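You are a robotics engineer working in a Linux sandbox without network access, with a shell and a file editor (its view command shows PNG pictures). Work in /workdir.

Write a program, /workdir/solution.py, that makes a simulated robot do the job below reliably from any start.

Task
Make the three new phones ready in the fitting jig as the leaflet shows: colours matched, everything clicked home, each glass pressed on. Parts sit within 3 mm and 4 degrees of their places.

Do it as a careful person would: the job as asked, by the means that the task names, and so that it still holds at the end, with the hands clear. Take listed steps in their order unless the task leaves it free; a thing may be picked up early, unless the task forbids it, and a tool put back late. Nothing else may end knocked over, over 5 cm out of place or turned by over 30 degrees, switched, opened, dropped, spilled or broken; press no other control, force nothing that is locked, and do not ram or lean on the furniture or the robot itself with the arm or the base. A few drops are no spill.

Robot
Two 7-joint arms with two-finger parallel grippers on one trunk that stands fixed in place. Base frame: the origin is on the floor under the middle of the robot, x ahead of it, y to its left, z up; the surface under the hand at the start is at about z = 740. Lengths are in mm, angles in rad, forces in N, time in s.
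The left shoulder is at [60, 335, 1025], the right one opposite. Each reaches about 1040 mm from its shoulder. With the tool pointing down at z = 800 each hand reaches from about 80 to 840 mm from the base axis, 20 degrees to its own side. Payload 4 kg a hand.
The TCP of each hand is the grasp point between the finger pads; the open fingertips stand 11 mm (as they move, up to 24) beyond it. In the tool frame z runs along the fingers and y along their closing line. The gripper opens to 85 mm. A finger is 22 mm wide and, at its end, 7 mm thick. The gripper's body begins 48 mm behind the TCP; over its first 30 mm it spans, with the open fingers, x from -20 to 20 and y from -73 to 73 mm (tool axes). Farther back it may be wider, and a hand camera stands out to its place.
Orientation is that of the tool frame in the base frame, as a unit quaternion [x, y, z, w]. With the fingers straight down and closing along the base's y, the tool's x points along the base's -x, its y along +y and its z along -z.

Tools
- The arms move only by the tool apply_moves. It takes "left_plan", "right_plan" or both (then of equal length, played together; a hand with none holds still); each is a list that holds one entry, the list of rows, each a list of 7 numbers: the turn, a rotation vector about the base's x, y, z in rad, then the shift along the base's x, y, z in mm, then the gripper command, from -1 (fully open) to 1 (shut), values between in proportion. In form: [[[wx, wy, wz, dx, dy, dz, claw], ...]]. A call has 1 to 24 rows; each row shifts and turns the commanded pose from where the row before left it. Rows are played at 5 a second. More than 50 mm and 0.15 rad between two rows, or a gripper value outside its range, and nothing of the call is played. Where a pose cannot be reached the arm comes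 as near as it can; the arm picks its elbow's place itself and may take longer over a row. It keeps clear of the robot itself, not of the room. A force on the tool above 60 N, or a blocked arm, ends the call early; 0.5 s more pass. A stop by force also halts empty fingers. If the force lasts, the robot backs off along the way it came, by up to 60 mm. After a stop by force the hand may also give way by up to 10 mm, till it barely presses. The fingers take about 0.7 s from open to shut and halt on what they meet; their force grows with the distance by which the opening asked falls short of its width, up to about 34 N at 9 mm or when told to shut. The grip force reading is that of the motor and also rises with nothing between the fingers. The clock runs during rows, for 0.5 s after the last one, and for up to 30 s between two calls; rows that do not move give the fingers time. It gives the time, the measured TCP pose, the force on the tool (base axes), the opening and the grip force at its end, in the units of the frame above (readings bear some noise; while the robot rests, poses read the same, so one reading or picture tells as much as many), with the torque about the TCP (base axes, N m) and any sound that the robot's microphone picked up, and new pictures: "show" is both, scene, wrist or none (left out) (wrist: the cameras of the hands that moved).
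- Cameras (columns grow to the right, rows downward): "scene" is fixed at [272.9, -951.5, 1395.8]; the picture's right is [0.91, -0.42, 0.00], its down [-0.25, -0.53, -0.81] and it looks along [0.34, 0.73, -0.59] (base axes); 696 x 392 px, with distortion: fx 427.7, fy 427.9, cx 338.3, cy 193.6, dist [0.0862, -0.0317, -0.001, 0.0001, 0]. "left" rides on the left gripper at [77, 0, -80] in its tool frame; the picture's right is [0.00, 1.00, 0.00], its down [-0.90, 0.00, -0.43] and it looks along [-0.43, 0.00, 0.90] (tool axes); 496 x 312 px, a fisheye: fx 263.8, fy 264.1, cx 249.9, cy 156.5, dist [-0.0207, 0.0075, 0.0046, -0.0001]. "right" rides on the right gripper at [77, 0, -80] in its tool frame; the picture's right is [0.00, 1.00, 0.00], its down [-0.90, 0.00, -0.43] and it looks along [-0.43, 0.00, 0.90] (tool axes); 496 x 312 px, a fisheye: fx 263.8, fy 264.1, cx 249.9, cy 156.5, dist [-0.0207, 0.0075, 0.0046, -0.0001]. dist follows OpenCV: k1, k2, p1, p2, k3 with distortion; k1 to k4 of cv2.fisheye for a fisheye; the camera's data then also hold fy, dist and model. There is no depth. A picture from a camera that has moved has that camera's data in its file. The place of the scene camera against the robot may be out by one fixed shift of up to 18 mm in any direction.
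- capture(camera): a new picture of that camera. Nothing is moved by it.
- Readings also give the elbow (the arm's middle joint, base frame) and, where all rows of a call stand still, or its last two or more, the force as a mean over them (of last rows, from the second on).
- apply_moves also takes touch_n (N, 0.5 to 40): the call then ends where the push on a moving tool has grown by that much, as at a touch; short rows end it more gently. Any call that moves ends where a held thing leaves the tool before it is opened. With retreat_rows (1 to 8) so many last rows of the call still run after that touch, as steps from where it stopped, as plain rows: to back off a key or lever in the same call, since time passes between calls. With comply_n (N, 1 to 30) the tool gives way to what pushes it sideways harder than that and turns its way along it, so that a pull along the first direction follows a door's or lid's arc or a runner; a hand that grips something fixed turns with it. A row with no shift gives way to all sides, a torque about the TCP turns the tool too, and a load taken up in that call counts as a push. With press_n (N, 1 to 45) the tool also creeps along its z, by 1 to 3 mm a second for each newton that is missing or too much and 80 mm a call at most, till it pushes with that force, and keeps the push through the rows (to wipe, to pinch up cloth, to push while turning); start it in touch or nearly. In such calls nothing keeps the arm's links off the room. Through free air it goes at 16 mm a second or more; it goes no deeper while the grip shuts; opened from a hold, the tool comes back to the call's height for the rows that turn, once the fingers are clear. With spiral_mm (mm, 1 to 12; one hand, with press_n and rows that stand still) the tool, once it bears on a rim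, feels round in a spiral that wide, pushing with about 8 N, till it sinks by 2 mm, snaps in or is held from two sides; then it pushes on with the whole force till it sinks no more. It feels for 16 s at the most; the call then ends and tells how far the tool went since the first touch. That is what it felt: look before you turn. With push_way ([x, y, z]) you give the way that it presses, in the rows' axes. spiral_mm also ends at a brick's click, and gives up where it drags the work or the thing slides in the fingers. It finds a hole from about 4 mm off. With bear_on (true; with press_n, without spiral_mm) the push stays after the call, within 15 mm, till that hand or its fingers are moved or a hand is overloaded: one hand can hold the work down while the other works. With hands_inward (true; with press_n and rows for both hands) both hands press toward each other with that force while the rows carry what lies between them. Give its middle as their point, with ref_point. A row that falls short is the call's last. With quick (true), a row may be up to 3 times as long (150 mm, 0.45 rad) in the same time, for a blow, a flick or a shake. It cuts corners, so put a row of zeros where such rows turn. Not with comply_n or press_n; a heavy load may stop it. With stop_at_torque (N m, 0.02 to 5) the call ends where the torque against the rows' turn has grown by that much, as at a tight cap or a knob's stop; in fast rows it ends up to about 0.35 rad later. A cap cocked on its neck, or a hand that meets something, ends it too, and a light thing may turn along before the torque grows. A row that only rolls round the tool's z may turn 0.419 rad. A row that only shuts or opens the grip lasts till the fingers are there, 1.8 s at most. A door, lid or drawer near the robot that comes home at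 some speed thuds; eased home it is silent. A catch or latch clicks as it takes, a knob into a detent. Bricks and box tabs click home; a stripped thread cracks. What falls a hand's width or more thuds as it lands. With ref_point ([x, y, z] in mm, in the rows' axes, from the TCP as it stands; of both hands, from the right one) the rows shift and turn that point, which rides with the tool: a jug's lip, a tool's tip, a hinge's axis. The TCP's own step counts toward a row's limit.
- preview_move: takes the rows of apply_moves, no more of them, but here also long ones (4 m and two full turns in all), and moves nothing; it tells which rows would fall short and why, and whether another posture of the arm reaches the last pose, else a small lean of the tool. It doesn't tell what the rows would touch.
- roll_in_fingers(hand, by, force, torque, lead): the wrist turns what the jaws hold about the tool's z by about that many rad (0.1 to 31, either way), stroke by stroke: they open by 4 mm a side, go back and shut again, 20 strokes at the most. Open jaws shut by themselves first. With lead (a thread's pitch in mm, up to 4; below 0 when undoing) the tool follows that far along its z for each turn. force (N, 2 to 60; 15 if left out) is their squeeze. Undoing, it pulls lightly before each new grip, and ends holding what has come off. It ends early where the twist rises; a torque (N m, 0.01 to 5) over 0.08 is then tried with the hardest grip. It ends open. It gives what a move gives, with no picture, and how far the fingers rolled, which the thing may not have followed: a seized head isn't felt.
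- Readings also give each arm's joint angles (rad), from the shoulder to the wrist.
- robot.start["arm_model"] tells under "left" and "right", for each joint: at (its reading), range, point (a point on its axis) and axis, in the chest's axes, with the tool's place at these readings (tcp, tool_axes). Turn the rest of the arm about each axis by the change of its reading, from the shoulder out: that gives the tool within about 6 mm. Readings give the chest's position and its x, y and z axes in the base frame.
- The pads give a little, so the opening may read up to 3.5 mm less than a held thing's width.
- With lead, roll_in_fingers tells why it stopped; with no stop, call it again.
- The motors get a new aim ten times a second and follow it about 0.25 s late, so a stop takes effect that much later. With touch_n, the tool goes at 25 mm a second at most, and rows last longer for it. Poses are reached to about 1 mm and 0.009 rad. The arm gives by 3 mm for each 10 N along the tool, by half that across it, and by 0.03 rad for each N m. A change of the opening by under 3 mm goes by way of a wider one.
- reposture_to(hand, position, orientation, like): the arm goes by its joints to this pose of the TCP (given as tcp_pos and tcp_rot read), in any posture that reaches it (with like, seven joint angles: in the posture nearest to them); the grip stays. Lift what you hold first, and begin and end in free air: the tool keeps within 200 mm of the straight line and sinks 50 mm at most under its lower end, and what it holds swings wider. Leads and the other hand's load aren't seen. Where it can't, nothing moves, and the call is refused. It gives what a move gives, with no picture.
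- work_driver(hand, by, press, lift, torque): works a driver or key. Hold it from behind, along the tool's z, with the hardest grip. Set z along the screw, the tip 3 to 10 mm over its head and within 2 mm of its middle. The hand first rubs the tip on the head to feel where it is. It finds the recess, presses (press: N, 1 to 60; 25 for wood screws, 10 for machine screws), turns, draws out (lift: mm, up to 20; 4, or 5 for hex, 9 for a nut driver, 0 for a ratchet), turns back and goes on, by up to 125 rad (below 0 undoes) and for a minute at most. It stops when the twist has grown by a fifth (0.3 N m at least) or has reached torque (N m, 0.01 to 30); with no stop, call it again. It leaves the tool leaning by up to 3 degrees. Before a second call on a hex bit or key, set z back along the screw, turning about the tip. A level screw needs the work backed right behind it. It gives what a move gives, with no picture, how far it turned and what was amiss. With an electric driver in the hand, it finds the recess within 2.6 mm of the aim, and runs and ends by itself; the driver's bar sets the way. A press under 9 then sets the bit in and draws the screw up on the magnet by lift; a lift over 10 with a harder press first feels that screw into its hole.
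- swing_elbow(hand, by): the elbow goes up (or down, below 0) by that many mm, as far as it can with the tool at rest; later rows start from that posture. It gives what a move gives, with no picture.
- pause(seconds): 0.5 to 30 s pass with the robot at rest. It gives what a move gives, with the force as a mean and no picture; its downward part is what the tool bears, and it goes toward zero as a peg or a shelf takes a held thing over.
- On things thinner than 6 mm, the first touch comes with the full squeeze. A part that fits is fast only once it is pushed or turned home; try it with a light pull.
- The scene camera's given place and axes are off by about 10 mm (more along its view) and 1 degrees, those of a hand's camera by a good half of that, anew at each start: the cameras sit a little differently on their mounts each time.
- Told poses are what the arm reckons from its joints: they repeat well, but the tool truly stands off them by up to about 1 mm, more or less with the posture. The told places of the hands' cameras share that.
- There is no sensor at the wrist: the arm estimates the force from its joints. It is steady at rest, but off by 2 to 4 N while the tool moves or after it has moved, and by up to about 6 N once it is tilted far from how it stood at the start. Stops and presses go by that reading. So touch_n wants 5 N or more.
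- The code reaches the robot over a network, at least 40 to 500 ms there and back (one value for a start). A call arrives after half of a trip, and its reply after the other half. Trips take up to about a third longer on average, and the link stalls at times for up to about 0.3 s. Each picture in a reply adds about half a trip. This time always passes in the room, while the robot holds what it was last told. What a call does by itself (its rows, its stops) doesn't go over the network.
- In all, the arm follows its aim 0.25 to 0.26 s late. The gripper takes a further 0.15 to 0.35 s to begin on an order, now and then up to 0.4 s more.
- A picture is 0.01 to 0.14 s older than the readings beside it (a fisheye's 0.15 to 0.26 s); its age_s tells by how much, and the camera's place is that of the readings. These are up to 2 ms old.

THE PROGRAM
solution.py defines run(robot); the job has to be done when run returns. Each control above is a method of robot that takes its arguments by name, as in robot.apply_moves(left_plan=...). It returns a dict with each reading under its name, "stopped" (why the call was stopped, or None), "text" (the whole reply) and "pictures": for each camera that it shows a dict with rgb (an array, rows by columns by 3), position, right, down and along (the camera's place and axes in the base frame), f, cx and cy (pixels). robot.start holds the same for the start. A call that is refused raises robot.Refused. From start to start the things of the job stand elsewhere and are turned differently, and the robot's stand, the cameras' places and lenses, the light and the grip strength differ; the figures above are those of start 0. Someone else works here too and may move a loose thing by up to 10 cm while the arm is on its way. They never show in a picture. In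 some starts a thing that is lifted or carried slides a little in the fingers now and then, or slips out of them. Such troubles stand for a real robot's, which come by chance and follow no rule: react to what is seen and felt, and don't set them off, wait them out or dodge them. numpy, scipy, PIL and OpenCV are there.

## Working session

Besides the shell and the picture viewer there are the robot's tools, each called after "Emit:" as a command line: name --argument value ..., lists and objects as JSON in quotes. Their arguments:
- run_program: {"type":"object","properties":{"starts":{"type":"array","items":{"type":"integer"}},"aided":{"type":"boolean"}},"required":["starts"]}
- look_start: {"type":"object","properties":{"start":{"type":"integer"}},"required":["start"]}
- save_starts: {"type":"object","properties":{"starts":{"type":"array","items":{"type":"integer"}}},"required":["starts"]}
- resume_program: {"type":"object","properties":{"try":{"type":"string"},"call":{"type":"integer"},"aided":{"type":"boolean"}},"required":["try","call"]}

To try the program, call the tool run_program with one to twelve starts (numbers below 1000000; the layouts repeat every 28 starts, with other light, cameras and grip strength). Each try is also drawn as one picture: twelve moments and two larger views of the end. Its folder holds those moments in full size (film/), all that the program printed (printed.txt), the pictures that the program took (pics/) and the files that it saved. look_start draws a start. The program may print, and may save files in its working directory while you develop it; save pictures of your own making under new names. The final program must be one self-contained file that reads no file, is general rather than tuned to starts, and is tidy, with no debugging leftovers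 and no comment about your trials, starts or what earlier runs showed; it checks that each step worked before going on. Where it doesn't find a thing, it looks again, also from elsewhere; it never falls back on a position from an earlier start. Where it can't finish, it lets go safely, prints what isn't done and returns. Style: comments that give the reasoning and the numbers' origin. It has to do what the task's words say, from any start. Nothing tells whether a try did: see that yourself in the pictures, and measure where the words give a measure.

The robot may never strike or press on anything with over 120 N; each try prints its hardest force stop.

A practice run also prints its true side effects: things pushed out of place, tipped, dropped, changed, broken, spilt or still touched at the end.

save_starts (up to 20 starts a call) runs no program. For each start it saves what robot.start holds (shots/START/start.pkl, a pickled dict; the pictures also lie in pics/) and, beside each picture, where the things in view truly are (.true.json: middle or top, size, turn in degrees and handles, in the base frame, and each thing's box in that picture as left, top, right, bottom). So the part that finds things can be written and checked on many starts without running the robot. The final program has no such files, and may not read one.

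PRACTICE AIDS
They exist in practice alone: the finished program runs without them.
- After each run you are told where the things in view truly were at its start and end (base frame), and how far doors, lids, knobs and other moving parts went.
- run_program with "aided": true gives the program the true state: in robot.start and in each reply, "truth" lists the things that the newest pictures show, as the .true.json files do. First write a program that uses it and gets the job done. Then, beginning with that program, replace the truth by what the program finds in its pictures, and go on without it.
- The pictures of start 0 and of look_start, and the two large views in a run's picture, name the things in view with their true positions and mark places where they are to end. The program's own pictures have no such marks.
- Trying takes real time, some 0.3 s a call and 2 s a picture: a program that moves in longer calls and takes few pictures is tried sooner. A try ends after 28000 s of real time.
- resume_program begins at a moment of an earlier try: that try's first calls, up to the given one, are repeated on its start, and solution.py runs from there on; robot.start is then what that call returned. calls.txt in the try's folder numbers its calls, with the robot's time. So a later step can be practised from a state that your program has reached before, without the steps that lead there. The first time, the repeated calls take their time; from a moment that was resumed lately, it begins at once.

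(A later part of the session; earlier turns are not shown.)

```bash
cd /workdir; cat src/i_straps.py src/j_job.py x/dev.py x/trace.py
```

```text
# ---------------------------------------------------------------- the straps
# The straps lie anywhere, also in the cases and on the jig, and their buttons may be tipped
# over. So each button is first stood in the strap holder behind its bay, strap away from the
# jig. That clears the way, and leaves a short move to the eyelet for the leaflet's last step.

BUTTON_WIDTH = 2 * BUTTON_RADIUS
BITE = 3.5                             # the grip's middle: this far under the top, and inside the tips
CORD_ROOT = np.array([(x, y, -3.0) for x in (8, 12) for y in (-3.5, 3.5)])
# A hole takes a pin from about 1 mm off. The pads centre a button across them, not along them.
HOPS = [(0, 0), (-1.8, 0), (1.8, 0), (0, 1.8), (0, -1.8), (-3.4, 0), (3.4, 0), *product((-2, 2), repeat=2), (0, 0)]
STRAP_ASIDE = 0.9                      # within this of straight ahead, a strap misses the jig and the next hole


def button_grips(button):
    """All ways to grip a button's top, as poses of the tool in its frame, and their costs."""
    level = np.cross(button.R[:, 2], Z) @ button.R     # the closing line that is level comes first
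    spins = np.arctan2(-level[0], level[1]) + np.arange(24) * np.pi / 12
    spin, pitch, along = np.array(list(product(spins, np.arange(-14, 15) * 0.13, (-6.5, -4, 0, 4, 6.5)))).T
    axes = turn(spin[:, None] * Z) @ turn(pitch[:, None] * Y) @ DOWN
    tip = tip_reach(BUTTON_WIDTH)
    grips = Pose((BUTTON_HALF - BITE) * Z - axes[..., 0] * along[:, None] - axes[..., 2] * (tip - BITE), axes)
    x, y, z = ((CORD_ROOT - grips.p[:, None]) @ axes).transpose(2, 0, 1)
    on_cord = np.minimum(np.minimum(FINGER_HALF + 3 - abs(x), tip + 3 - z), abs(y) - 5).max(1).clip(0)
    lowest = grips.p[:, 2] + tip * axes[:, 2, 2] - FINGER_HALF * abs(axes[:, 2, 0])
    keep = lowest > 2.5 - BUTTON_HALF  # the fingers stay over whatever the button is set on
    return grips[keep], (0.5 * on_cord ** 2 + 0.5 * (along / 6.5) ** 2)[keep]


def stances(headings, tilts):
    """A button's axes for all these ways of its strap and of leaning; with heading and lean."""
    leans = [tilt * heading(k * np.pi / 4) for tilt in tilts for k in range(8 if tilt else 1)]
    way, lean = map(np.array, zip(*product(headings, leans)))
    return turn(lean) @ turn(way[:, None] * Z), way, np.linalg.norm(lean, axis=1)


def pinned(mouth, axes, tilt):
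    """Poses of a button with its pin in a hole; leaning, its rim keeps it a little higher."""
    return Pose(mouth + (BUTTON_RADIUS * np.sin(tilt) - 4)[:, None] * Z + (BUTTON_HALF + 4) * axes[..., 2], axes)


def in_holder(room, hand, colour):
    """Poses for a button in the holder, and their costs. A pin 0.3 askew still goes in."""
    axes, way, tilt = stances(wrap(np.arange(24) * np.pi / 12), (0, 0.14, 0.3))
    # With its strap the wrong way it takes a second go to turn it.
    cost = np.where(abs(way) < STRAP_ASIDE - 0.2, (way / 0.6) ** 2, 6) + (tilt / 0.14) ** 2
    return pinned(room.hole(hand, colour), axes, tilt), cost


def in_eyelet(room, hand, colour):
    axes, way, tilt = stances(np.arange(-4, 5) * np.pi / 12, (0, 0.06))
    return pinned(room.eyelet(hand, colour) + Z, axes, tilt), (way / 0.6) ** 2 + (tilt / 0.04) ** 2


def on_table(spot):
    """Poses for a button on the table: as upright as may be, else with its top toward the robot."""
    axes, way, tilt = stances(wrap(np.arange(24) * np.pi / 12), (0, 0.4, 0.75, 1.1, np.pi / 2))
    height = BUTTON_HALF * np.cos(tilt) + np.maximum(PIN * np.cos(tilt), BUTTON_RADIUS * np.sin(tilt))
    return Pose(spot + height[:, None] * Z, axes), 4 * tilt ** 2 + 2 * axes[:, 0, 2] + 0.1 * abs(way)


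def plan_button(room, colour, goals_for):
    """The best Hold for taking a button to one of goals_for(hand), and that goal; or None."""
    strap = room.straps[colour]
    boxes, sweep = room.obstacles(but=strap), hand_sweep(BUTTON_WIDTH + SLACK, BUTTON_WIDTH)
    grips, grip_cost = button_grips(strap.pose)
    best, plan = np.inf, None

    def burden(hand, tools, most):
        lean = np.arccos(np.clip(-tools.R[..., 2, 2], -1, 1))
        return np.where(lean < most, (lean / 0.4) ** 2, np.inf) + hand.strain(tools)

    def blocked(hand, tool):
        return crowding(tool.place(sweep), boxes) + (np.inf if hand.leaflet_gap(tool, 30.0) < 5 else 0)

    for hand in room.hands:
        tools = strap.pose @ grips
        taking = grip_cost + burden(hand, tools, 0.55) + 0.5 * (hand is not room.hand)
        for k in np.flatnonzero(taking < np.inf):
            taking[k] += blocked(hand, tools[k])
        kept = np.argsort(taking)[:min(300, (taking < np.inf).sum())]
        goals, goal_cost = goals_for(hand)
        ends = goals[None] @ grips[kept, None]
        total = taking[kept, None] + goal_cost + burden(hand, ends, 0.75)
        for k, g in zip(*np.unravel_index(np.argsort(total, axis=None)[:3000], total.shape)):
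            if total[k, g] >= best:
                break
            cost = total[k, g] + blocked(hand, ends[k, g])
            if cost < best:
                best, plan = cost, (Hold(hand, tools[kept[k]], grips[kept[k]], strap, BUTTON_WIDTH), goals[g])
    return plan


def button_hints(room, colour):
    """Places to look for a button, from the likeliest to a new survey of the table."""
    strap = room.straps[colour]
    if strap.pose is not None:
        yield strap.pose.p
        hand = room.hand
        hand.travel(hand.view_pose(strap.pose.p, 270, 0.35), CARRY)
        yield from (thickest for thickest, _ in room.strap_patches(hand.look(), colour, strap.pose.p, (170, 170))[:2])
        room.look_round()
    patches = [thickest for thickest, _ in room.strap_patches(room.survey, colour, *FIELD)]
    # In or on the case of its own colour, a strap hardly shows in the survey.
    cases = [thing.pose.p for thing in room.loose if thing.part.feature == colour]
    yield from patches[:1] + cases + patches[1:4]
    room.look_round()
    yield from (thickest for thickest, _ in room.strap_patches(room.survey, colour, *FIELD)[:3])


def views_round(hand, point):
    """Three close pictures, far enough apart to tell height and lean."""
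    hand.set_opening(OPEN)
    views = []
    for back, aside in ((0.35, 0.45), (0.35, -0.45), (0.05, 0.0)):
        hand.travel(hand.view_pose(np.array([*point[:2], TABLE + 12]), 145, back, aside), 800 if views else CARRY)
        views.append(hand.look())
    return views


def locate_button(room, colour):
    """Find a strap's button and its cord in close pictures."""
    strap = room.straps[colour]
    for near in button_hints(room, colour):
        for _ in range(2):
            views = views_round(room.hand_near(near), near)
            avoid = [place for name, place in room.blanks if name == strap.name]
            for case in [thing for thing in room.loose if thing.part.feature == colour]:
                if flat_distance(case.pose.p, near) < 130:
                    find_again(room, case, views[2])
                avoid += [way.place(Case.EYELET - 2 * Z) for way in (case.pose, case.pose.reversed())]
            pose, score = find_button(views, colour, near, 75, avoid + [room.eyelet(room.hand, colour) - 5 * Z])
            if score < 0.33:
                break
            if flat_distance(pose.p, near) < 40:
                strap.pose = pose
                patches = room.strap_patches(Survey(views), colour, pose.p, (100, 100))
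                strap.cord = np.concatenate([pose.p[None], *(points for _, points in patches[:2])])
                return
            near = pose.p              # at the pictures' edge: look at it squarely
    raise Setback(f"the {strap.name} was not found")


def take_button(room, hold):
    """Grip a button and lift it just clear."""
    hand, strap = room.use(hold.hand), hold.thing
    hand.set_opening(BUTTON_WIDTH + SLACK)
    hand.travel(hold.tool.raised(18), CARRY)
    # A last look from just above shows whether it has been moved.
    scorer = ButtonView(hand.look(), strap.colour)
    score = polish_button([scorer], strap.pose.p, strap.pose.R[:, 2])[0]
    if scorer.blob(strap.pose.p[None])[0][0] and score < 0.2:
        raise Setback(f"the {strap.name} has moved")
    hand.move(hold.tool.raised(14))
    if hand.descend(hold.tool, touch=6, step=2.0) > 2.5:
        raise Setback(f"the fingers met something over the {strap.name}")
    hand.set_opening(0.0)
    if not hold.firm:
        raise Setback(f"the fingers missed the {strap.name}")
    hand.load = hold
    hand.lift(14)


def carry_button(hold, goal):
    """High enough for the 75 mm strap to hang free; then down beyond the goal and back to it,
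    so that the strap is drawn out behind the button and not under its pin."""
    hand, tool = hold.hand, goal @ hold.grip
    beyond = tool.shifted(45 * heading(goal.yaw) + 30 * Z)
    hand.travel(hand.leaning_out(beyond), TABLE + 135)
    hand.move(tool.raised(20), 12.0)


def set_button(hold, goal, push=0.0):
    """Lower the pin into its hole, and push it home.

    If it lands on the rim, 6 mm too high, it hops on from spot to spot; rubbing round for the
    hole would drag the light holder along.
    """
    hand, tool = hold.hand, goal @ hold.grip
    hand.home_in(tool.raised(10))
    for hop in HOPS:
        spot = tool.shifted(turn(Z * hand.yaw) @ [*hop, 0])
        if any(hop):
            hand.move(spot.raised(hand.aim.p[2] + 2.5 - spot.p[2]))
        if hand.descend(spot.raised(-2), touch=5, step=1.0) < 5.5:
            break
    if push:
        hand.press(push)
    let_go(hold)


def lay_button_aside(room, hold, goal):
    carry_button(hold, goal)
    hold.hand.descend((goal @ hold.grip).raised(-1), touch=5)
    let_go(hold)


def is_parked(room, colour):
    """Whether a button stands in its hole with its strap clear of the jig's bays and eyelets."""
    strap = room.straps[colour]
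    return (flat_distance(strap.pose.place(-11 * Z), room.hole(room.hand, colour)) < 8 and strap.pose.tilt < 0.4
            and abs(strap.pose.yaw) < STRAP_ASIDE + 0.5
            and (room.hand.jig.local(strap.cord)[:, 0] < 82).sum() < 4)


def hole_is_free(room, colour):
    hole = room.hole(room.hand, colour)
    return all(flat_distance(strap.cord, hole).min() > 18 for strap in room.straps.values() if strap.colour != colour)


def park_strap(room, colour):
    """Stand a button in the holder. It takes a stop on the table if it lies flat, if it is out
    of one hand's reach, or if another strap covers its hole; then False says to come back."""
    for _ in range(4):
        locate_button(room, colour)
        if is_parked(room, colour):
            return True
        free = hole_is_free(room, colour)
        plan = plan_button(room, colour, lambda hand: in_holder(room, hand, colour)) if free else None
        if plan:
            take_button(room, plan[0])
            carry_button(*plan)
            set_button(*plan)
            continue
        strap = room.straps[colour]
        spot = room.free_spot(room.hole(room.hand, colour) * [0, 1, 1] + 440 * X, 50, 50, but=strap)
        plan = plan_button(room, colour, lambda hand: on_table(spot))
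        if plan is None:
            raise Setback(f"the {strap.name} cannot be gripped where it lies")
        take_button(room, plan[0])
        lay_button_aside(room, *plan)
        strap.cord = strap.pose.place([[x, 0, 0] for x in range(0, 80, 10)])
        if not free:
            return False
    raise Setback(f"the {colour} strap would not stand in the holder")


def is_pinned(room, colour):
    """Whether a button stands in its case's eyelet."""
    pose, eyelet = room.straps[colour].pose, room.eyelet(room.hand, colour)
    return flat_distance(pose.place(-11 * Z), eyelet) < 3.5 and pose.p[2] < eyelet[2] + BUTTON_HALF + 5


def pin_strap(room, colour):
    """One try at pinning a strap's button into its case's eyelet."""
    strap = room.straps[colour]
    locate_button(room, colour)
    if not is_pinned(room, colour):
        plan = plan_button(room, colour, lambda hand: in_eyelet(room, hand, colour))
        if plan is None:
            park_strap(room, colour)
            raise Setback(f"the {strap.name} had to be set upright first")
        hold, goal = plan
        take_button(room, hold)
        if flat_distance(strap.pose.p, goal.p) > 90:
            carry_button(hold, goal)
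        else:
            hold.hand.travel((goal @ hold.grip).raised(20), (goal @ hold.grip).p[2] + 20)
        hold.hand.listen()
        set_button(hold, goal, push=13.0)              # it snaps at about 5 N
        strap.clicked = hold.hand.has_heard("snap")
        locate_button(room, colour)
    if is_pinned(room, colour) and not strap.clicked:
        room.hand.listen()
        push_on(room.hand, room.eyelet(room.hand, colour) + [4, 0, 2 * BUTTON_HALF + 1], 0.0, 15.0)
        strap.clicked = room.hand.has_heard("snap")
    if not (is_pinned(room, colour) and strap.clicked):
        raise Setback(f"the {strap.name} did not click home")


# ---------------------------------------------------------------- the job

def recover(room):
    """After a setback: rise, lay down what is still held, and note where it is."""
    hand = room.hand
    hold = hand.load
    if hold is None:
        if hand.opening < 60:
            hand.set_opening(min(max(hand.width, hand.opening) + 8, OPEN))
        hand.lift(30)
    elif not hold.firm:
        let_go(hold)
        pose = hold.thing.pose
        hold.thing.pose = Pose.level(*pose.p[:2], TABLE, pose.yaw)
    else:
        hand.lift(20)
        if isinstance(hold.thing, Loose):
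            put_aside(room, hold)
        else:
            spot = room.free_spot(hand.aim.p, 50, 50, but=hold.thing)
            pose = hand.aim @ hold.grip.inverse()
            lay_button_aside(room, hold, Pose(spot + 11 * Z, pose.R))


def persist(room, tries, step, *arguments):
    """Try a step till it works. Gives its result, or None when it is given up."""
    setbacks = (Setback, room.hand.robot.Refused)
    for _ in range(tries):
        try:
            return step(room, *arguments) is not False
        except setbacks as why:
            print(f"Setback: {why}.")
        for _ in range(3):
            try:
                recover(room)
                break
            except setbacks as why:
                print(f"Setback while letting go: {why}.")
    return None


def clear_straps(room):
    """Stand all buttons in the holder: first those whose hole is free, and of those the nearest."""
    waiting = list(COLOURS)
    for _ in range(8):
        if waiting:
            colour = min(waiting, key=lambda colour: (
                not hole_is_free(room, colour), flat_distance(room.straps[colour].cord, room.hole(room.hand, colour)).min()))
            if persist(room, 5, park_strap, colour) is not False:
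                waiting.remove(colour)


def assemble(room, undone):
    """The leaflet's steps in their order, each for all three bays."""
    layers = [[Case(colour) for colour in COLOURS], [Phone()] * 3, [Bumper()] * 3, [Glass()] * 3]
    for part in layers[0] + [layer[0] for layer in layers[1:]]:
        room.search(part)
    room.note_straps()
    clear_straps(room)
    for level, layer in enumerate(layers):
        for colour, part in zip(COLOURS, layer):
            if len(room.seated[colour]) == level and persist(room, 8, fit_part, part, colour):
                undone.remove((colour, part.name))
    for colour in COLOURS:
        if room.seated[colour] and persist(room, 6, pin_strap, colour):
            undone.remove((colour, "strap"))


def run(robot):
    room = Room(robot)
    undone = [(colour, name) for colour in COLOURS for name in (f"{colour} case", "phone", "bumper", "glass", "strap")]
    if persist(room, 3, Room.learn):
        assemble(room, undone)
    persist(room, 3, Room.withdraw)
    for colour, name in undone:
        print(f"Not done: the {name} in the {colour} bay.")
    if not undone:
        print("All three phones are ready.")
import pickle, time as _t
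np.set_printoptions(precision=1,suppress=True,linewidth=170)
import builtins as _b
_LOG=open('log.txt','w',buffering=1)
def print(*a,**k): _b.print(*a,file=_LOG,**k)
TAG=['']; NSHOT=[0]; TRUTH={}
_look=Hand.look
def _dev_look(self):
    r=self.robot.capture(camera=self.side); p=r['pictures'][self.side]
    v=View(p,self); v.truth=r.get('truth'); v.n=NSHOT[0]
    import sys as _s
    f=_s._getframe(1); names=[]
    while f and len(names)<4: names.append(f.f_code.co_name); f=f.f_back
    pickle.dump(dict(pic=p,side=self.side,truth=v.truth,tag=TAG[0],by=names,reading={k:x for k,x in self.reading.items() if k not in('pictures','text','arm_model')},
        mount=self.mount,white=self.white,jig=None if self.jig is None else (self.jig.p,self.jig.R)),open(f'p{NSHOT[0]:03d}.pkl','wb'))
    NSHOT[0]+=1
    return v
Hand.look=_dev_look
_play=Hand.play
_STD=('time','tcp_pos','tcp_rot','wrist_force','mean force','torque','gripper_width','grasp_force','joint angles','elbow','joints allow','chest ')
NCALL=[0]
def _dev_play(self,rows,**o):
    s=_play(self,rows,**o)
    ex=[x[:200] for x in self.reading['text'].split('\n') if x and not any(k in x.split(':')[0] for k in _STD)]
    ex=[('TOUCH' if 'force on the tool changed' in e and 'touch_n' in o else e) for e in ex]
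    if ex: print('      >>',self.side[0],'t',self.reading['time'],self.pose.p,ex)
    return s
Hand.play=_dev_play
def st(h,tag=''):
    e=h.aim.inverse()@h.pose
    print(tag,h.side[0],'t',h.reading['time'],h.pose.p,'err',h.pose.p-h.aim.p,Rotation.from_matrix(e.R).as_rotvec()*1000,'F',h.reading[h.side+'_wrist_force'],'w',h.width,'g',h.reading[h.side+'_grasp_force'],'q',np.round(h.reading[h.side+'_joint angles'],1),'yaw %.2f'%h.yaw)
import functools as _f, traceback as _tb
LAST={'truth':[]}
_l2=Hand.look
def _look2(self):
    v=_l2(self); LAST['truth']=v.truth or []; LAST['n']=v.n; return v
Hand.look=_look2
_N={'phone':'compact phone','bumper':'front bumper','glass':'screen glass'}
def _tr(name,p):
    n=_N.get(name,'strap button' if 'strap' in name else 'compact case')
    T=[t for t in LAST['truth'] if t['name']==n]
    if not T: return ''
    t=min(T,key=lambda t:np.linalg.norm(np.array(t['centre'])-p))
    return f"| true-est {np.array(t['centre'])-p} yaw {t['yaw']+90:.0f} tilt {t['tilt']}"
def _ps(p): return f"{p.p} y{np.degrees(p.yaw):.1f} t{np.degrees(p.tilt):.1f}"
def _thing(t):
    if isinstance(t,Loose): return f"{t.part.name} {_ps(t.pose)} "+_tr(t.part.name,t.pose.place([7.5*isinstance(t.part,Case),0,t.part.size[2]/2]))
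    return f"{t.colour} {_ps(t.pose)} "+_tr('strap',t.pose.place([0,0,-3]))
def _lean(p): return int(np.degrees(angle_between(p.R[:,2],-Z)))
def _wrap(name,after=None,before=None):
    f=globals()[name]
    @_f.wraps(f)
    def g(*a,**k):
        if before: print(before(*a,**k))
        r=f(*a,**k)
        if after:
            s=after(r,*a,**k)
            if s: print('  ',s)
        return r
    globals()[name]=g
_wrap('fit_part',before=lambda room,part,c:f"== {part.name} -> {c} t={room.hand.reading['time']} pic {NSHOT[0]}")
_wrap('park_strap',before=lambda room,c:f"== park {c} t={room.hand.reading['time']} pic {NSHOT[0]}")
_wrap('pin_strap',before=lambda room,c:f"== pin {c} t={room.hand.reading['time']} pic {NSHOT[0]}")
_wrap('find_again',lambda r,room,t,v:f"p{v.n} find {r} {_thing(t)}")
_wrap('take_part',lambda h,room,t,g:h and f"took {h.hand.side} w{h.hand.width} pitch {_lean(h.grip)} tool yaw {np.degrees(h.hand.yaw):.0f} {_thing(t)}")
_wrap('find_button',lambda r,V,c,near,*a:f"p{V[0].n} button score {r[1]:.2f} near {near[:2]} "+('' if r[0] is None else _ps(r[0])+_tr('strap',r[0].place([0,0,-3]))))
_wrap('plan_button',lambda r,room,c,g:'no plan' if r is None else f"plan {r[0].hand.side} pick {_lean(r[0].tool)} put {_lean(r[1]@r[0].grip)} goal {_ps(r[1])}")
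_wrap('take_button',lambda r,room,h:f"took w{h.hand.width}")
_wrap('lower_part',lambda tool,h,goal:f"touch err {h.hand.pose.p-tool.p} rot {Rotation.from_matrix(h.hand.pose.R@tool.R.T).as_rotvec()*1000} F {h.hand.reading[h.hand.side+'_wrist_force']}")
_wrap('let_go',before=lambda h:f"   release {_ps(h.hand.pose@h.grip.inverse())} F {h.hand.reading[h.hand.side+'_wrist_force']} w{h.hand.width} heard {h.hand.heard!r}")
_wrap('lies_at',lambda r,hand,t,g:f"p{LAST['n']} lies {None if r is None else np.round(r,1)} {_thing(t)}")
_wrap('push_on',lambda r,hand,p,o,f:f"pushed {p} heard {hand.heard!r}")
_ih=Part.in_hand
def _in_hand(self,e,v):
    p=_ih(self,e,v)
    if p is None: print(f'   p{v.n} in hand None')
    else:
        d=e.inverse()@p; print(f'   p{v.n} in hand',d.p,Rotation.from_matrix(d.R).as_rotvec()*1000,_tr(self.name,p.place([7.5*isinstance(self,Case),0,self.size[2]/2])))
    return p
Part.in_hand=_in_hand
_persist=persist
def persist(room,tries,step,*a):
    def guarded(*b):
        try: return step(*b)
        except (Setback,room.hand.robot.Refused): raise
        except Exception: print('CRASH',_tb.format_exc()); raise Setback('crash')
    return _persist(room,tries,guarded,*a)
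_run=run
_T0=_t.time()
def run(robot):
    try: _run(robot)
    except BaseException: print(_tb.format_exc()); raise
    print('END t',robot.pause(seconds=0.5)['time'],'pics',NSHOT[0],'wall',int(_t.time()-_T0),'cpu',int(_t.process_time()))
```

View /workdir/start0/pics/000_scene.png

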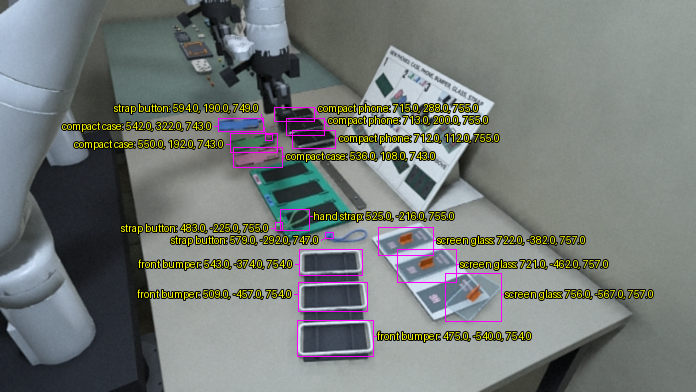

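```bash
cd /workdir; cat x/exp_glass.py; cat x/load.py; ls runs; ls runs/016_*| head -30; ls v | head -50
```

```text
def _F(h): return np.array(h.reading[h.side+'_wrist_force'])
def _truth(h,c):
    v=h.look()
    print('      truth p%d'%v.n,' | '.join(f"{t['name'].split()[-1]} {[int(x) for x in t['centre']]} y{t['yaw']:.0f} t{t['tilt']} z{t.get('foot_top_z')}" for t in v.truth or [] if flat_distance(t['centre'],c)<45))
    return v
def tug(h,tag):
    z0=h.pose.p[2]; out=[]
    for k in range(12):
        h.play([[0,0,0,0,0,0.8],REST])
        out.append(f"{h.pose.p[2]-z0:.1f}:{_F(h)[2]:.1f}")
        if h.pose.p[2]>z0+4: break
    print('   tug',tag,' '.join(out)); h.resync()
def kpress(h,force,k,rows=8,**o):
    way=unit(-Z-k*heading(h.bearing(h.pose.p))); p0=h.pose.p; f0=_F(h)
    h.play([REST]*rows,press_n=force,push_way=[float(x) for x in way],**o)
    out=heading(h.bearing(h.pose.p)); side=np.cross(Z,out); F=_F(h)-0*f0; d=h.pose.p-p0
    print(f'   press {h.side} {force} k{k} {o} dist {flat_distance(h.pose.p,h.shoulder):.0f} F out {F@out:.1f} side {F@side:.1f} z {F[2]:.1f} (before {f0}) moved out {d@out:.1f} side {d@side:.1f} z {d[2]:.1f}',h.heard)
    return way
def unpress(h,way,force):
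    h.play([[0,0,0,*(-way*0.6*force/3)]]*3+[REST]); print('      after unload',_F(h)); h.lift(10)
def run(robot):
    room=Room(robot)
    for h in room.hands:
        s=STATE[h.side]; h.mount=np.array(s['mount']); h.white=np.array(s['white']); h.jig=Pose(*map(np.array,s['jig']))
    room.bays=dict(zip(COLOURS,BAYS))
    hand=room.hands[1]; hand.opening=0.0; part=Glass(); goal=room.bay(hand,'blue',part)
    grip=part.grip(0,0,0)
    v=_truth(hand,goal.p)
    pose=part.in_hand(hand.pose@grip.inverse(),v); grip2=pose.inverse()@hand.pose
    b,share=fit_edges(Bumper(),room.bay(hand,'blue',Bumper()),[v],LEVEL); print('bumper',_ps(b),share,'nominal',_ps(goal))
    goal=Pose.level(*b.p[:2],goal.p[2],b.yaw); tool=goal@grip2
    hand.home_in(tool.raised(8)); hand.descend(tool.raised(-2),touch=5,step=1.2); print('touch',hand.pose.p-tool.p)
    hand.set_opening(24); hand.lift(45); _truth(hand,goal.p)
    def at(p,o): return Pose(p+tip_reach(o)*Z,tool_axes(0.0))
    for f,k,xs in ((12,0.16,(0,)),(25,0.16,(0,)),(40,0.16,(0,)),(25,0.16,(-38,38))):
        for x in xs:
            t=at(goal.place([x,0,0.7]),24); hand.set_opening(24); hand.move(t.raised(25)); hand.move(t.raised(6)); hand.descend(t.raised(-2)); hand.listen()
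            way=kpress(hand,f,k,rows=15); unpress(hand,way,f); hand.lift(35); _truth(hand,goal.p)
        t=goal@grip; hand.move(t.raised(25)); hand.home_in(t); hand.set_opening(0); tug(hand,f); _truth(hand,goal.p)
        hand.descend(t.raised(-2),touch=5,step=1.2); hand.set_opening(24); hand.lift(45)
    # drift calibration on the jig's bare plate
    for hand in room.hands[::-1]:
        room.use(hand); hand.set_opening(0)
        for x,y in ((-77,0),(77,-50*hand.sign),(77,145*hand.sign)):
            t=Pose(hand.jig.place([x,y,0])+tip_reach(0)*Z,tool_axes(hand.easy_yaw(hand.jig.place([x,y,0])))); 
            if hand.strain(t)==np.inf: print('skip'); continue
            hand.travel(t.raised(6),CARRY)
            for k,o in ((0,{}),(0.15,{}),(0.3,{}),(0,{'comply_n':2})):
                hand.move(t.raised(4)); hand.descend(t.raised(-3))
                try: way=kpress(hand,20,k,**o)
                except robot.Refused as e: print('refused',e); way=-Z
                unpress(hand,way,20)
            hand.lift(40)
    print('END')
import glob,pickle,os,sys,time
exec(''.join(open(f).read() for f in sorted(glob.glob('/workdir/src/[a-z]_*.py'))))
np.set_printoptions(precision=1,suppress=True,linewidth=170)
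class _R: pass
def load(d,only=None):
    D=[pickle.load(open(f,'rb')) for f in sorted(glob.glob(d+'/p[0-9]*.pkl'))]
    H={};V=[]
    for n,x in enumerate(D):
        s=x['side']
        if s not in H:
            r=_R(); r.start=x['reading']; h=H[s]=Hand(r,s)
            last=[y for y in D if y['side']==s][-1]
            h.mount,h.white=last['mount'],last['white']; h.jig=last['jig'] and Pose(*last['jig'])
            if h.jig: h.leaflet=Pose.level(h.jig.p[0]+195,h.jig.p[1],TABLE)
        H[s].reading=x['reading']; v=View(x['pic'],H[s]); v.tag=x['tag']; v.truth=x['truth'] or []; v.by=x['by']; v.n=n; v.time=x['reading']['time']; V.append(v)
    return H,V
RUNS=sorted(glob.glob('/workdir/runs/01[23]_start*'))
def bgr(v,gain=1.0): return np.clip(v.picture['rgb'][:,:,::-1]*(gain*140/v.hand.white[::-1]),0,255).astype(np.uint8).copy()
def tile(ims,cols,out='/workdir/v/m.png'):
    h=max(i.shape[0] for i in ims); w=max(i.shape[1] for i in ims); rows=(len(ims)+cols-1)//cols
    M=np.zeros((rows*h,cols*w,3),np.uint8)
    for k,i in enumerate(ims):
        if i.ndim==2: i=cv2.cvtColor(i.astype(np.uint8),cv2.COLOR_GRAY2BGR)
        M[k//cols*h:k//cols*h+i.shape[0],k%cols*w:k%cols*w+i.shape[1]]=i
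    cv2.imwrite(out,M)
def crop(v,p,half=40,scale=3,pts=(),gain=1.0,text=None):
    c=v.project(np.array(p,float)); im=bgr(v,gain)
    M=np.array([[-scale,0,scale*(half+c[0])],[0,-scale,scale*(half+c[1])]],float)
    n=int(2*half*scale); o=cv2.warpAffine(im,M,(n,n),flags=cv2.INTER_CUBIC)
    for P,col in pts:
        uv=P if P.shape[-1]==2 else v.project(P)
        for u in uv@M[:,:2].T+M[:,2]: cv2.circle(o,(int(u[0]*8),int(u[1]*8)),6,col,-1,cv2.LINE_AA,3)
    if text: cv2.putText(o,text,(2,12),0,0.42,(0,255,255),1)
    return o
def mosaic(V,step=1.5,z=745):
    G=level_grid([590,-60,z],310,640,step); best=np.full(G.shape[:2],1e9); out=np.zeros(G.shape,np.uint8)
    for v in V:
        uv=v.project(G); d=np.linalg.norm(G-v.camera.p,axis=-1); d[sample(v.clear,uv)<0.99]=1e9
        m=d<best; out[m]=sample(bgr(v),uv)[m]; best=np.minimum(best,d)
    return out[::-1,::-1].copy()
def room_of(H,V):
    room=Room.__new__(Room); room.hands=[H['left'],H['right']]; room.hand=H['left']
    room.stands,room.loose,room.blanks=[],[],[]; room.straps={c:Strap(c) for c in COLOURS}; room.seated={c:[] for c in COLOURS}
    cal=[v for v in V if 'calibrate' in v.by]; sv=[v for v in V if v.tag=='survey' or 'sweep' in v.by][:10]
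    room.survey=Survey(sv); room.bays=dict(zip(COLOURS,BAYS)); room.holder=find_holder(cal); l=find_leaflet(cal+sv,room.holder)
    for h in room.hands: h.leaflet=h.jig@l
    return room
002_start1
003_start0
004_start0
005_start2
006_start2
007_start2
008_start2
009_start2
010_start2
011_start2
012_start28
013_start29
013_start31
013_start32
013_start34
013_start36
013_start38
013_start43
013_start45
013_start46
013_start47
014_start35
014_start36
015_start35
015_start36
016_start28
016_start29
016_start30
016_start35
016_start36
016_start37
017_start34
017_start35
018_start35
019_start35
020_start35
runs/016_start28:
calls.txt
film
film.png
log.txt
p000.pkl
p001.pkl
p002.pkl
p003.pkl
p004.pkl
p005.pkl
p006.pkl
p007.pkl
p008.pkl
p009.pkl
p010.pkl
p011.pkl
p012.pkl
p013.pkl
p014.pkl
p015.pkl
p016.pkl
p017.pkl
p018.pkl
p019.pkl
p020.pkl
p021.pkl
p022.pkl
p023.pkl
p024.pkl
a.png
b.png
c.png
d.png
m.png
ph26.png
ph27.png
```

```bash
cd /workdir; cat runs/*/log.txt | grep -o "'heard[^']*'" | sort | uniq -c | sort -rn | head -20; echo; cat runs/*/log.txt | grep ">>" | grep -o "\['.*" | sed 's/[0-9.-]\+/N/g' | cut -c1-220 | sort | uniq -c | sort -rn | head -40
```

```text
    108 'heard: snap'
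     28 'heard: pop'
      6 'heard: snapheard: pop'
      4 'heard: pop, pop'
      1 'heard: snapheard: snap'
      1 'heard: popheard: snap'

    179 ['TOUCH']
     43 ['heard: snap']
     15 ['heard: snap', 'TOUCH']
     11 ['stopped in row N (right hand): the held thing left the tool; the commanded pose is now the measured one']
      6 ['the right tool went since the first touch: [N, N, N]', 'stopped in row N (right hand): it sank and bears again, or is held from two sides; the commanded pose is now the measured one']
      5 ['the right tool went since the first touch: [N, N, N]']
      5 ['the right tool went since the first touch: [N, N, N]', 'heard: pop']
      5 ['heard: pop']
      4 ['the right tool went since the first touch: [N, N, N]', 'heard: pop', 'stopped in row N (right hand): it sank and bears again, or is held from two sides; the commanded pose is now the measured one']
      4 ['the left tool went since the first touch: [N, N, N]']
      3 ['the left tool went since the first touch: [N, N, N]', 'stopped in row N (left hand): it sank and bears again, or is held from two sides; the commanded pose is now the measured one']
      2 ['the right tool went since the first touch: [N, N, N]', 'heard: pop, pop']
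      2 ['stopped in row N (left hand): the held thing left the tool; the commanded pose is now the measured one']
      1 ['right hand out of reach, approached as far as the arm can: row N (row N: joint N at its end (N is at the shoulder); short by N mm and N rad)']
```

```bash
cd /workdir; for d in runs/016_*; do echo $d; grep -E "^(==|Setback|CRASH|END|Not done|All)" $d/log.txt | cut -c1-90 | tr '\n' ';' | sed 's/Setback: /S:/g; s/ pic [0-9]*//g' | cut -c1-2600; echo; done
```

```text
runs/016_start28
== park green t=93.3;== park blue t=198.8;== park pink t=268.6;== pink case -> pink t=337.9;== blue case -> blue t=373.6;== green case -> green t=435.4;== phone -> pink t=477.0;== phone -> blue t=515.5;== phone -> green t=550.2;== bumper -> pink t=590.6;== bumper -> blue t=632.6;== bumper -> green t=676.9;== glass -> pink t=721.3;S:the glass did not click home.;== glass -> pink t=783.7;S:the glass did not click home.;== glass -> pink t=868.3;S:the glass did not click home.;== glass -> pink t=940.9;== glass -> blue t=989.2;S:the right hand fell short of its goal (stopped in row 7 (right hand): the held th;== glass -> blue t=1030.3;S:the glass does not lie right.;== glass -> blue t=1090.5;S:the glass did not click home.;== glass -> blue t=1155.6;S:the glass has moved.;== glass -> blue t=1168.2;S:the glass has moved.;== glass -> blue t=1180.4;S:the glass has moved.;== glass -> blue t=1198.2;S:the glass did not click home.;== glass -> blue t=1256.9;S:the glass did not click home.;== glass -> green t=1332.5;S:the glass did not click home.;== glass -> green t=1405.0;S:the glass did not click home.;== glass -> green t=1488.7;S:the glass did not click home.;== glass -> green t=1573.2;S:the glass did not click home.;== glass -> green t=1656.2;== pin pink t=1715.6;== pin blue t=1766.6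;== pin green t=1831.5;Not done: the glass in the blue bay.;END t 1905.5 pics 181 wall 2690 cpu 126;

runs/016_start29
== park blue t=70.5;== park pink t=189.3;== park green t=249.3;== pink case -> pink t=325.7;== blue case -> blue t=358.8;== green case -> green t=403.9;== phone -> pink t=430.9;== phone -> blue t=456.6;== phone -> green t=483.7;S:the phone has moved.;== phone -> green t=493.0;S:the phone has moved.;== phone -> green t=505.4;S:the phone has moved.;== phone -> green t=531.5;CRASH Traceback (most recent call last):;S:crash.;== phone -> green t=533.9;CRASH Traceback (most recent call last):;S:crash.;== phone -> green t=536.0;CRASH Traceback (most recent call last):;S:crash.;== phone -> green t=538.0;CRASH Traceback (most recent call last):;S:crash.;== phone -> green t=540.0;CRASH Traceback (most recent call last):;S:crash.;== bumper -> pink t=542.0;== bumper -> blue t=572.2;== glass -> pink t=598.5;S:the glass did not click home.;== glass -> pink t=672.4;S:the glass has moved.;== glass -> pink t=686.4;S:the glass has moved.;== glass -> pink t=694.7;S:the glass has moved.;== glass -> pink t=709.1;S:the glass did not click home.;== glass -> pink t=778.8;S:the glass did not click home.;== glass -> pink t=846.0;S:the glass did not click home.;== glass -> pink t=901.5;S:the glass did not click home.;== glass -> blue t=958.4;S:the glass did not click home.;== glass -> blue t=1014.9;S:the glass did not click home.;== glass -> blue t=1070.0;S:the glass did not click home.;== glass -> blue t=1137.0;== pin pink t=1167.9;== pin blue t=1215.8;S:the right hand fell short of its goal (stopped in row 3 (right hand): the held th;== pin blue t=1232.7;== pin green t=1280.4;Not done: the glass in the pink bay.;Not done: the phone in the green bay.;Not done: the bumper in the green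 bay.;Not done: the glass in the green bay.;END t 1339.8 pics 174 wall 2085 cpu 142;

runs/016_start30
== park blue t=77.1;== park pink t=155.9;== park green t=216.4;== pink case -> pink t=276.9;== blue case -> blue t=306.7;== green case -> green t=340.6;== phone -> pink t=370.8;== phone -> blue t=399.3;== phone -> green t=432.3;== bumper -> pink t=463.1;== bumper -> blue t=504.4;S:the right hand fell short of its goal (stopped in row 8 (right hand): the held th;== bumper -> blue t=526.9;S:the fingers missed the bumper.;== bumper -> blue t=539.1;S:the right hand fell short of its goal (stopped in row 5 (right hand): the held th;== bumper -> blue t=556.1;== bumper -> green t=585.9;== glass -> pink t=622.5;S:the glass did not click home.;== glass -> pink t=696.0;== glass -> blue t=735.3;S:the glass did not click home.;== glass -> blue t=806.2;S:the glass did not click home.;== glass -> blue t=867.8;S:the glass did not click home.;== glass -> blue t=928.5;S:the glass did not click home.;== glass -> blue t=988.9;S:the glass did not click home.;== glass -> blue t=1064.0;== glass -> green t=1117.2;S:the glass did not click home.;== glass -> green t=1201.4;S:the glass did not click home.;== glass -> green t=1272.8;S:the glass did not click home.;== glass -> green t=1334.3;S:the glass did not click home.;== glass -> green t=1395.0;S:the glass did not click home.;== glass -> green t=1466.3;S:the glass did not click home.;== glass -> green t=1538.8;S:the glass did not click home.;== glass -> green t=1611.0;S:the glass did not click home.;== pin pink t=1696.7;== pin blue t=1759.8;== pin green t=1813.1;Not done: the glass in the green bay.;END t 1881.5 pics 214 wall 2700 cpu 136;

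runs/016_start35
== park blue t=87.1;== park pink t=174.8;== park green t=221.2;== pink case -> pink t=289.9;S:the fingers missed the pink case.;== pink case -> pink t=307.5;S:the fingers missed the pink case.;== pink case -> pink t=321.7;S:the fingers missed the pink case.;== pink case -> pink t=342.4;S:the fingers met something over the pink case.;== pink case -> pink t=353.1;S:the fingers met something over the pink case.;== pink case -> pink t=364.4;S:the fingers met something over the pink case.;== pink case -> pink t=375.5;S:the fingers met something over the pink case.;== pink case -> pink t=386.8;S:the fingers met something over the pink case.;== blue case -> blue t=397.6;== green case -> green t=425.6;== phone -> blue t=453.8;== phone -> green t=482.4;== bumper -> blue t=515.8;== bumper -> green t=547.2;== glass -> blue t=584.4;S:the glass did not click home.;== glass -> blue t=655.9;== glass -> green t=697.3;== pin blue t=756.8;== pin green t=808.0;Not done: the pink case in the pink bay.;Not done: the phone in the pink bay.;Not done: the bumper in the pink bay.;Not done: the glass in the pink bay.;Not done: the strap in the pink bay.;END t 858.2 pics 114 wall 1347 cpu 96;

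runs/016_start36
== park pink t=70.2;S:the pink strap would not stand in the holder.;== park pink t=307.2;S:the pink strap's button cannot be gripped where it lies.;== park pink t=411.0;S:the left hand was stopped as it rose (stopped in row 1 (left hand): the held thin;== park pink t=440.2;S:the pink strap's button cannot be gripped where it lies.;== park pink t=491.9;S:the pink strap's button cannot be gripped where it lies.;== park blue t=501.3;== park green t=562.8;== pink case -> pink t=621.9;== blue case -> blue t=651.5;== green case -> green t=685.4;S:the fingers missed the green case.;== green case -> green t=705.1;== phone -> pink t=741.8;== phone -> blue t=767.6;== phone -> green t=798.5;== bumper -> pink t=825.4;== bumper -> blue t=868.4;== bumper -> green t=903.3;== glass -> pink t=937.6;S:the glass did not click home.;== glass -> pink t=1006.4;S:the right hand was stopped as it rose (stopped in row 3 (right hand): the held th;== glass -> pink t=1040.4;S:the glass did not click home.;== glass -> pink t=1108.2;S:the glass did not click home.;== glass -> pink t=1163.7;S:the glass did not click home.;== glass -> pink t=1220.5;S:the glass did not click home.;== glass -> pink t=1276.7;S:the glass has moved.;== glass -> pink t=1284.4;S:the glass did not click home.;== glass -> blue t=1340.8;S:the glass did not click home.;== glass -> blue t=1396.2;S:the glass did not click home.;== glass -> blue t=1451.7;S:the glass did not click home.;== glass -> blue t=1505.5;S:the right hand was stopped as it rose (stopped in row 3 (right hand): the held th;== glass -> blue t=1539.1;S:the glass did not click home.;== glass -> blue t=1605.6;S:the glass did not click home.;== glass -> blue t=1671.6;S:the glass did not click home.;== glass -> blue t=1727.1;S:the glass did not click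 home.;== glass -> green t=1793.7;S:the glass did not click home.;== glass -> green t=1849.1;S:the glass did not click home.;== glass -> green t=1903.6;S:the glass did not click home.;== glass -> green t=1957.9;S:the glass did not click home.;== glass -> green t=2024.3;S:the glass did not click home.;== glass -> green t=2091.4;== pin pink t=2114.8;== park pink t=2127.6;S:the pink strap's button cannot be gripped where it lies.;== pin pink t=2141.1;== park pink t=2146.3;S:the pink strap's button cannot be gripped where it lies.;== pin pink t=2158.9;== park pink t=2164.9;S:the pink strap's button cannot be gripped where it lies.;== pin pink t=2178.2;== park pink t=2183.3;S:the pink strap's button cannot be gripped where it lies.;== pin pink t=2196.1;== park pink t=2201.3;S:the pink strap's button cannot be g

runs/016_start37
== park blue t=81.5;== park pink t=167.0;== park green t=244.2;== pink case -> pink t=304.0;== blue case -> blue t=333.2;== green case -> green t=363.5;== phone -> pink t=390.2;S:the left hand fell short of its goal (stopped in row 12 (left hand): the held thi;== phone -> pink t=409.5;== phone -> blue t=435.0;== phone -> green t=466.9;== bumper -> pink t=500.6;== bumper -> blue t=534.1;== bumper -> green t=560.9;== glass -> pink t=597.1;== glass -> blue t=654.2;== glass -> green t=698.2;S:the glass did not click home.;== glass -> green t=782.8;S:the glass does not lie right.;== glass -> green t=809.3;S:the glass did not click home.;== glass -> green t=878.2;S:the glass does not lie right.;== glass -> green t=918.9;S:the glass did not click home.;== glass -> green t=966.4;S:the glass did not click home.;== glass -> green t=995.5;S:the fingers missed the glass.;== glass -> green t=1013.9;S:the fingers missed the glass.;== pin pink t=1032.5;== pin blue t=1085.7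;== pin green t=1137.2;Not done: the glass in the green bay.;END t 1207.5 pics 146 wall 1925 cpu 113;
```

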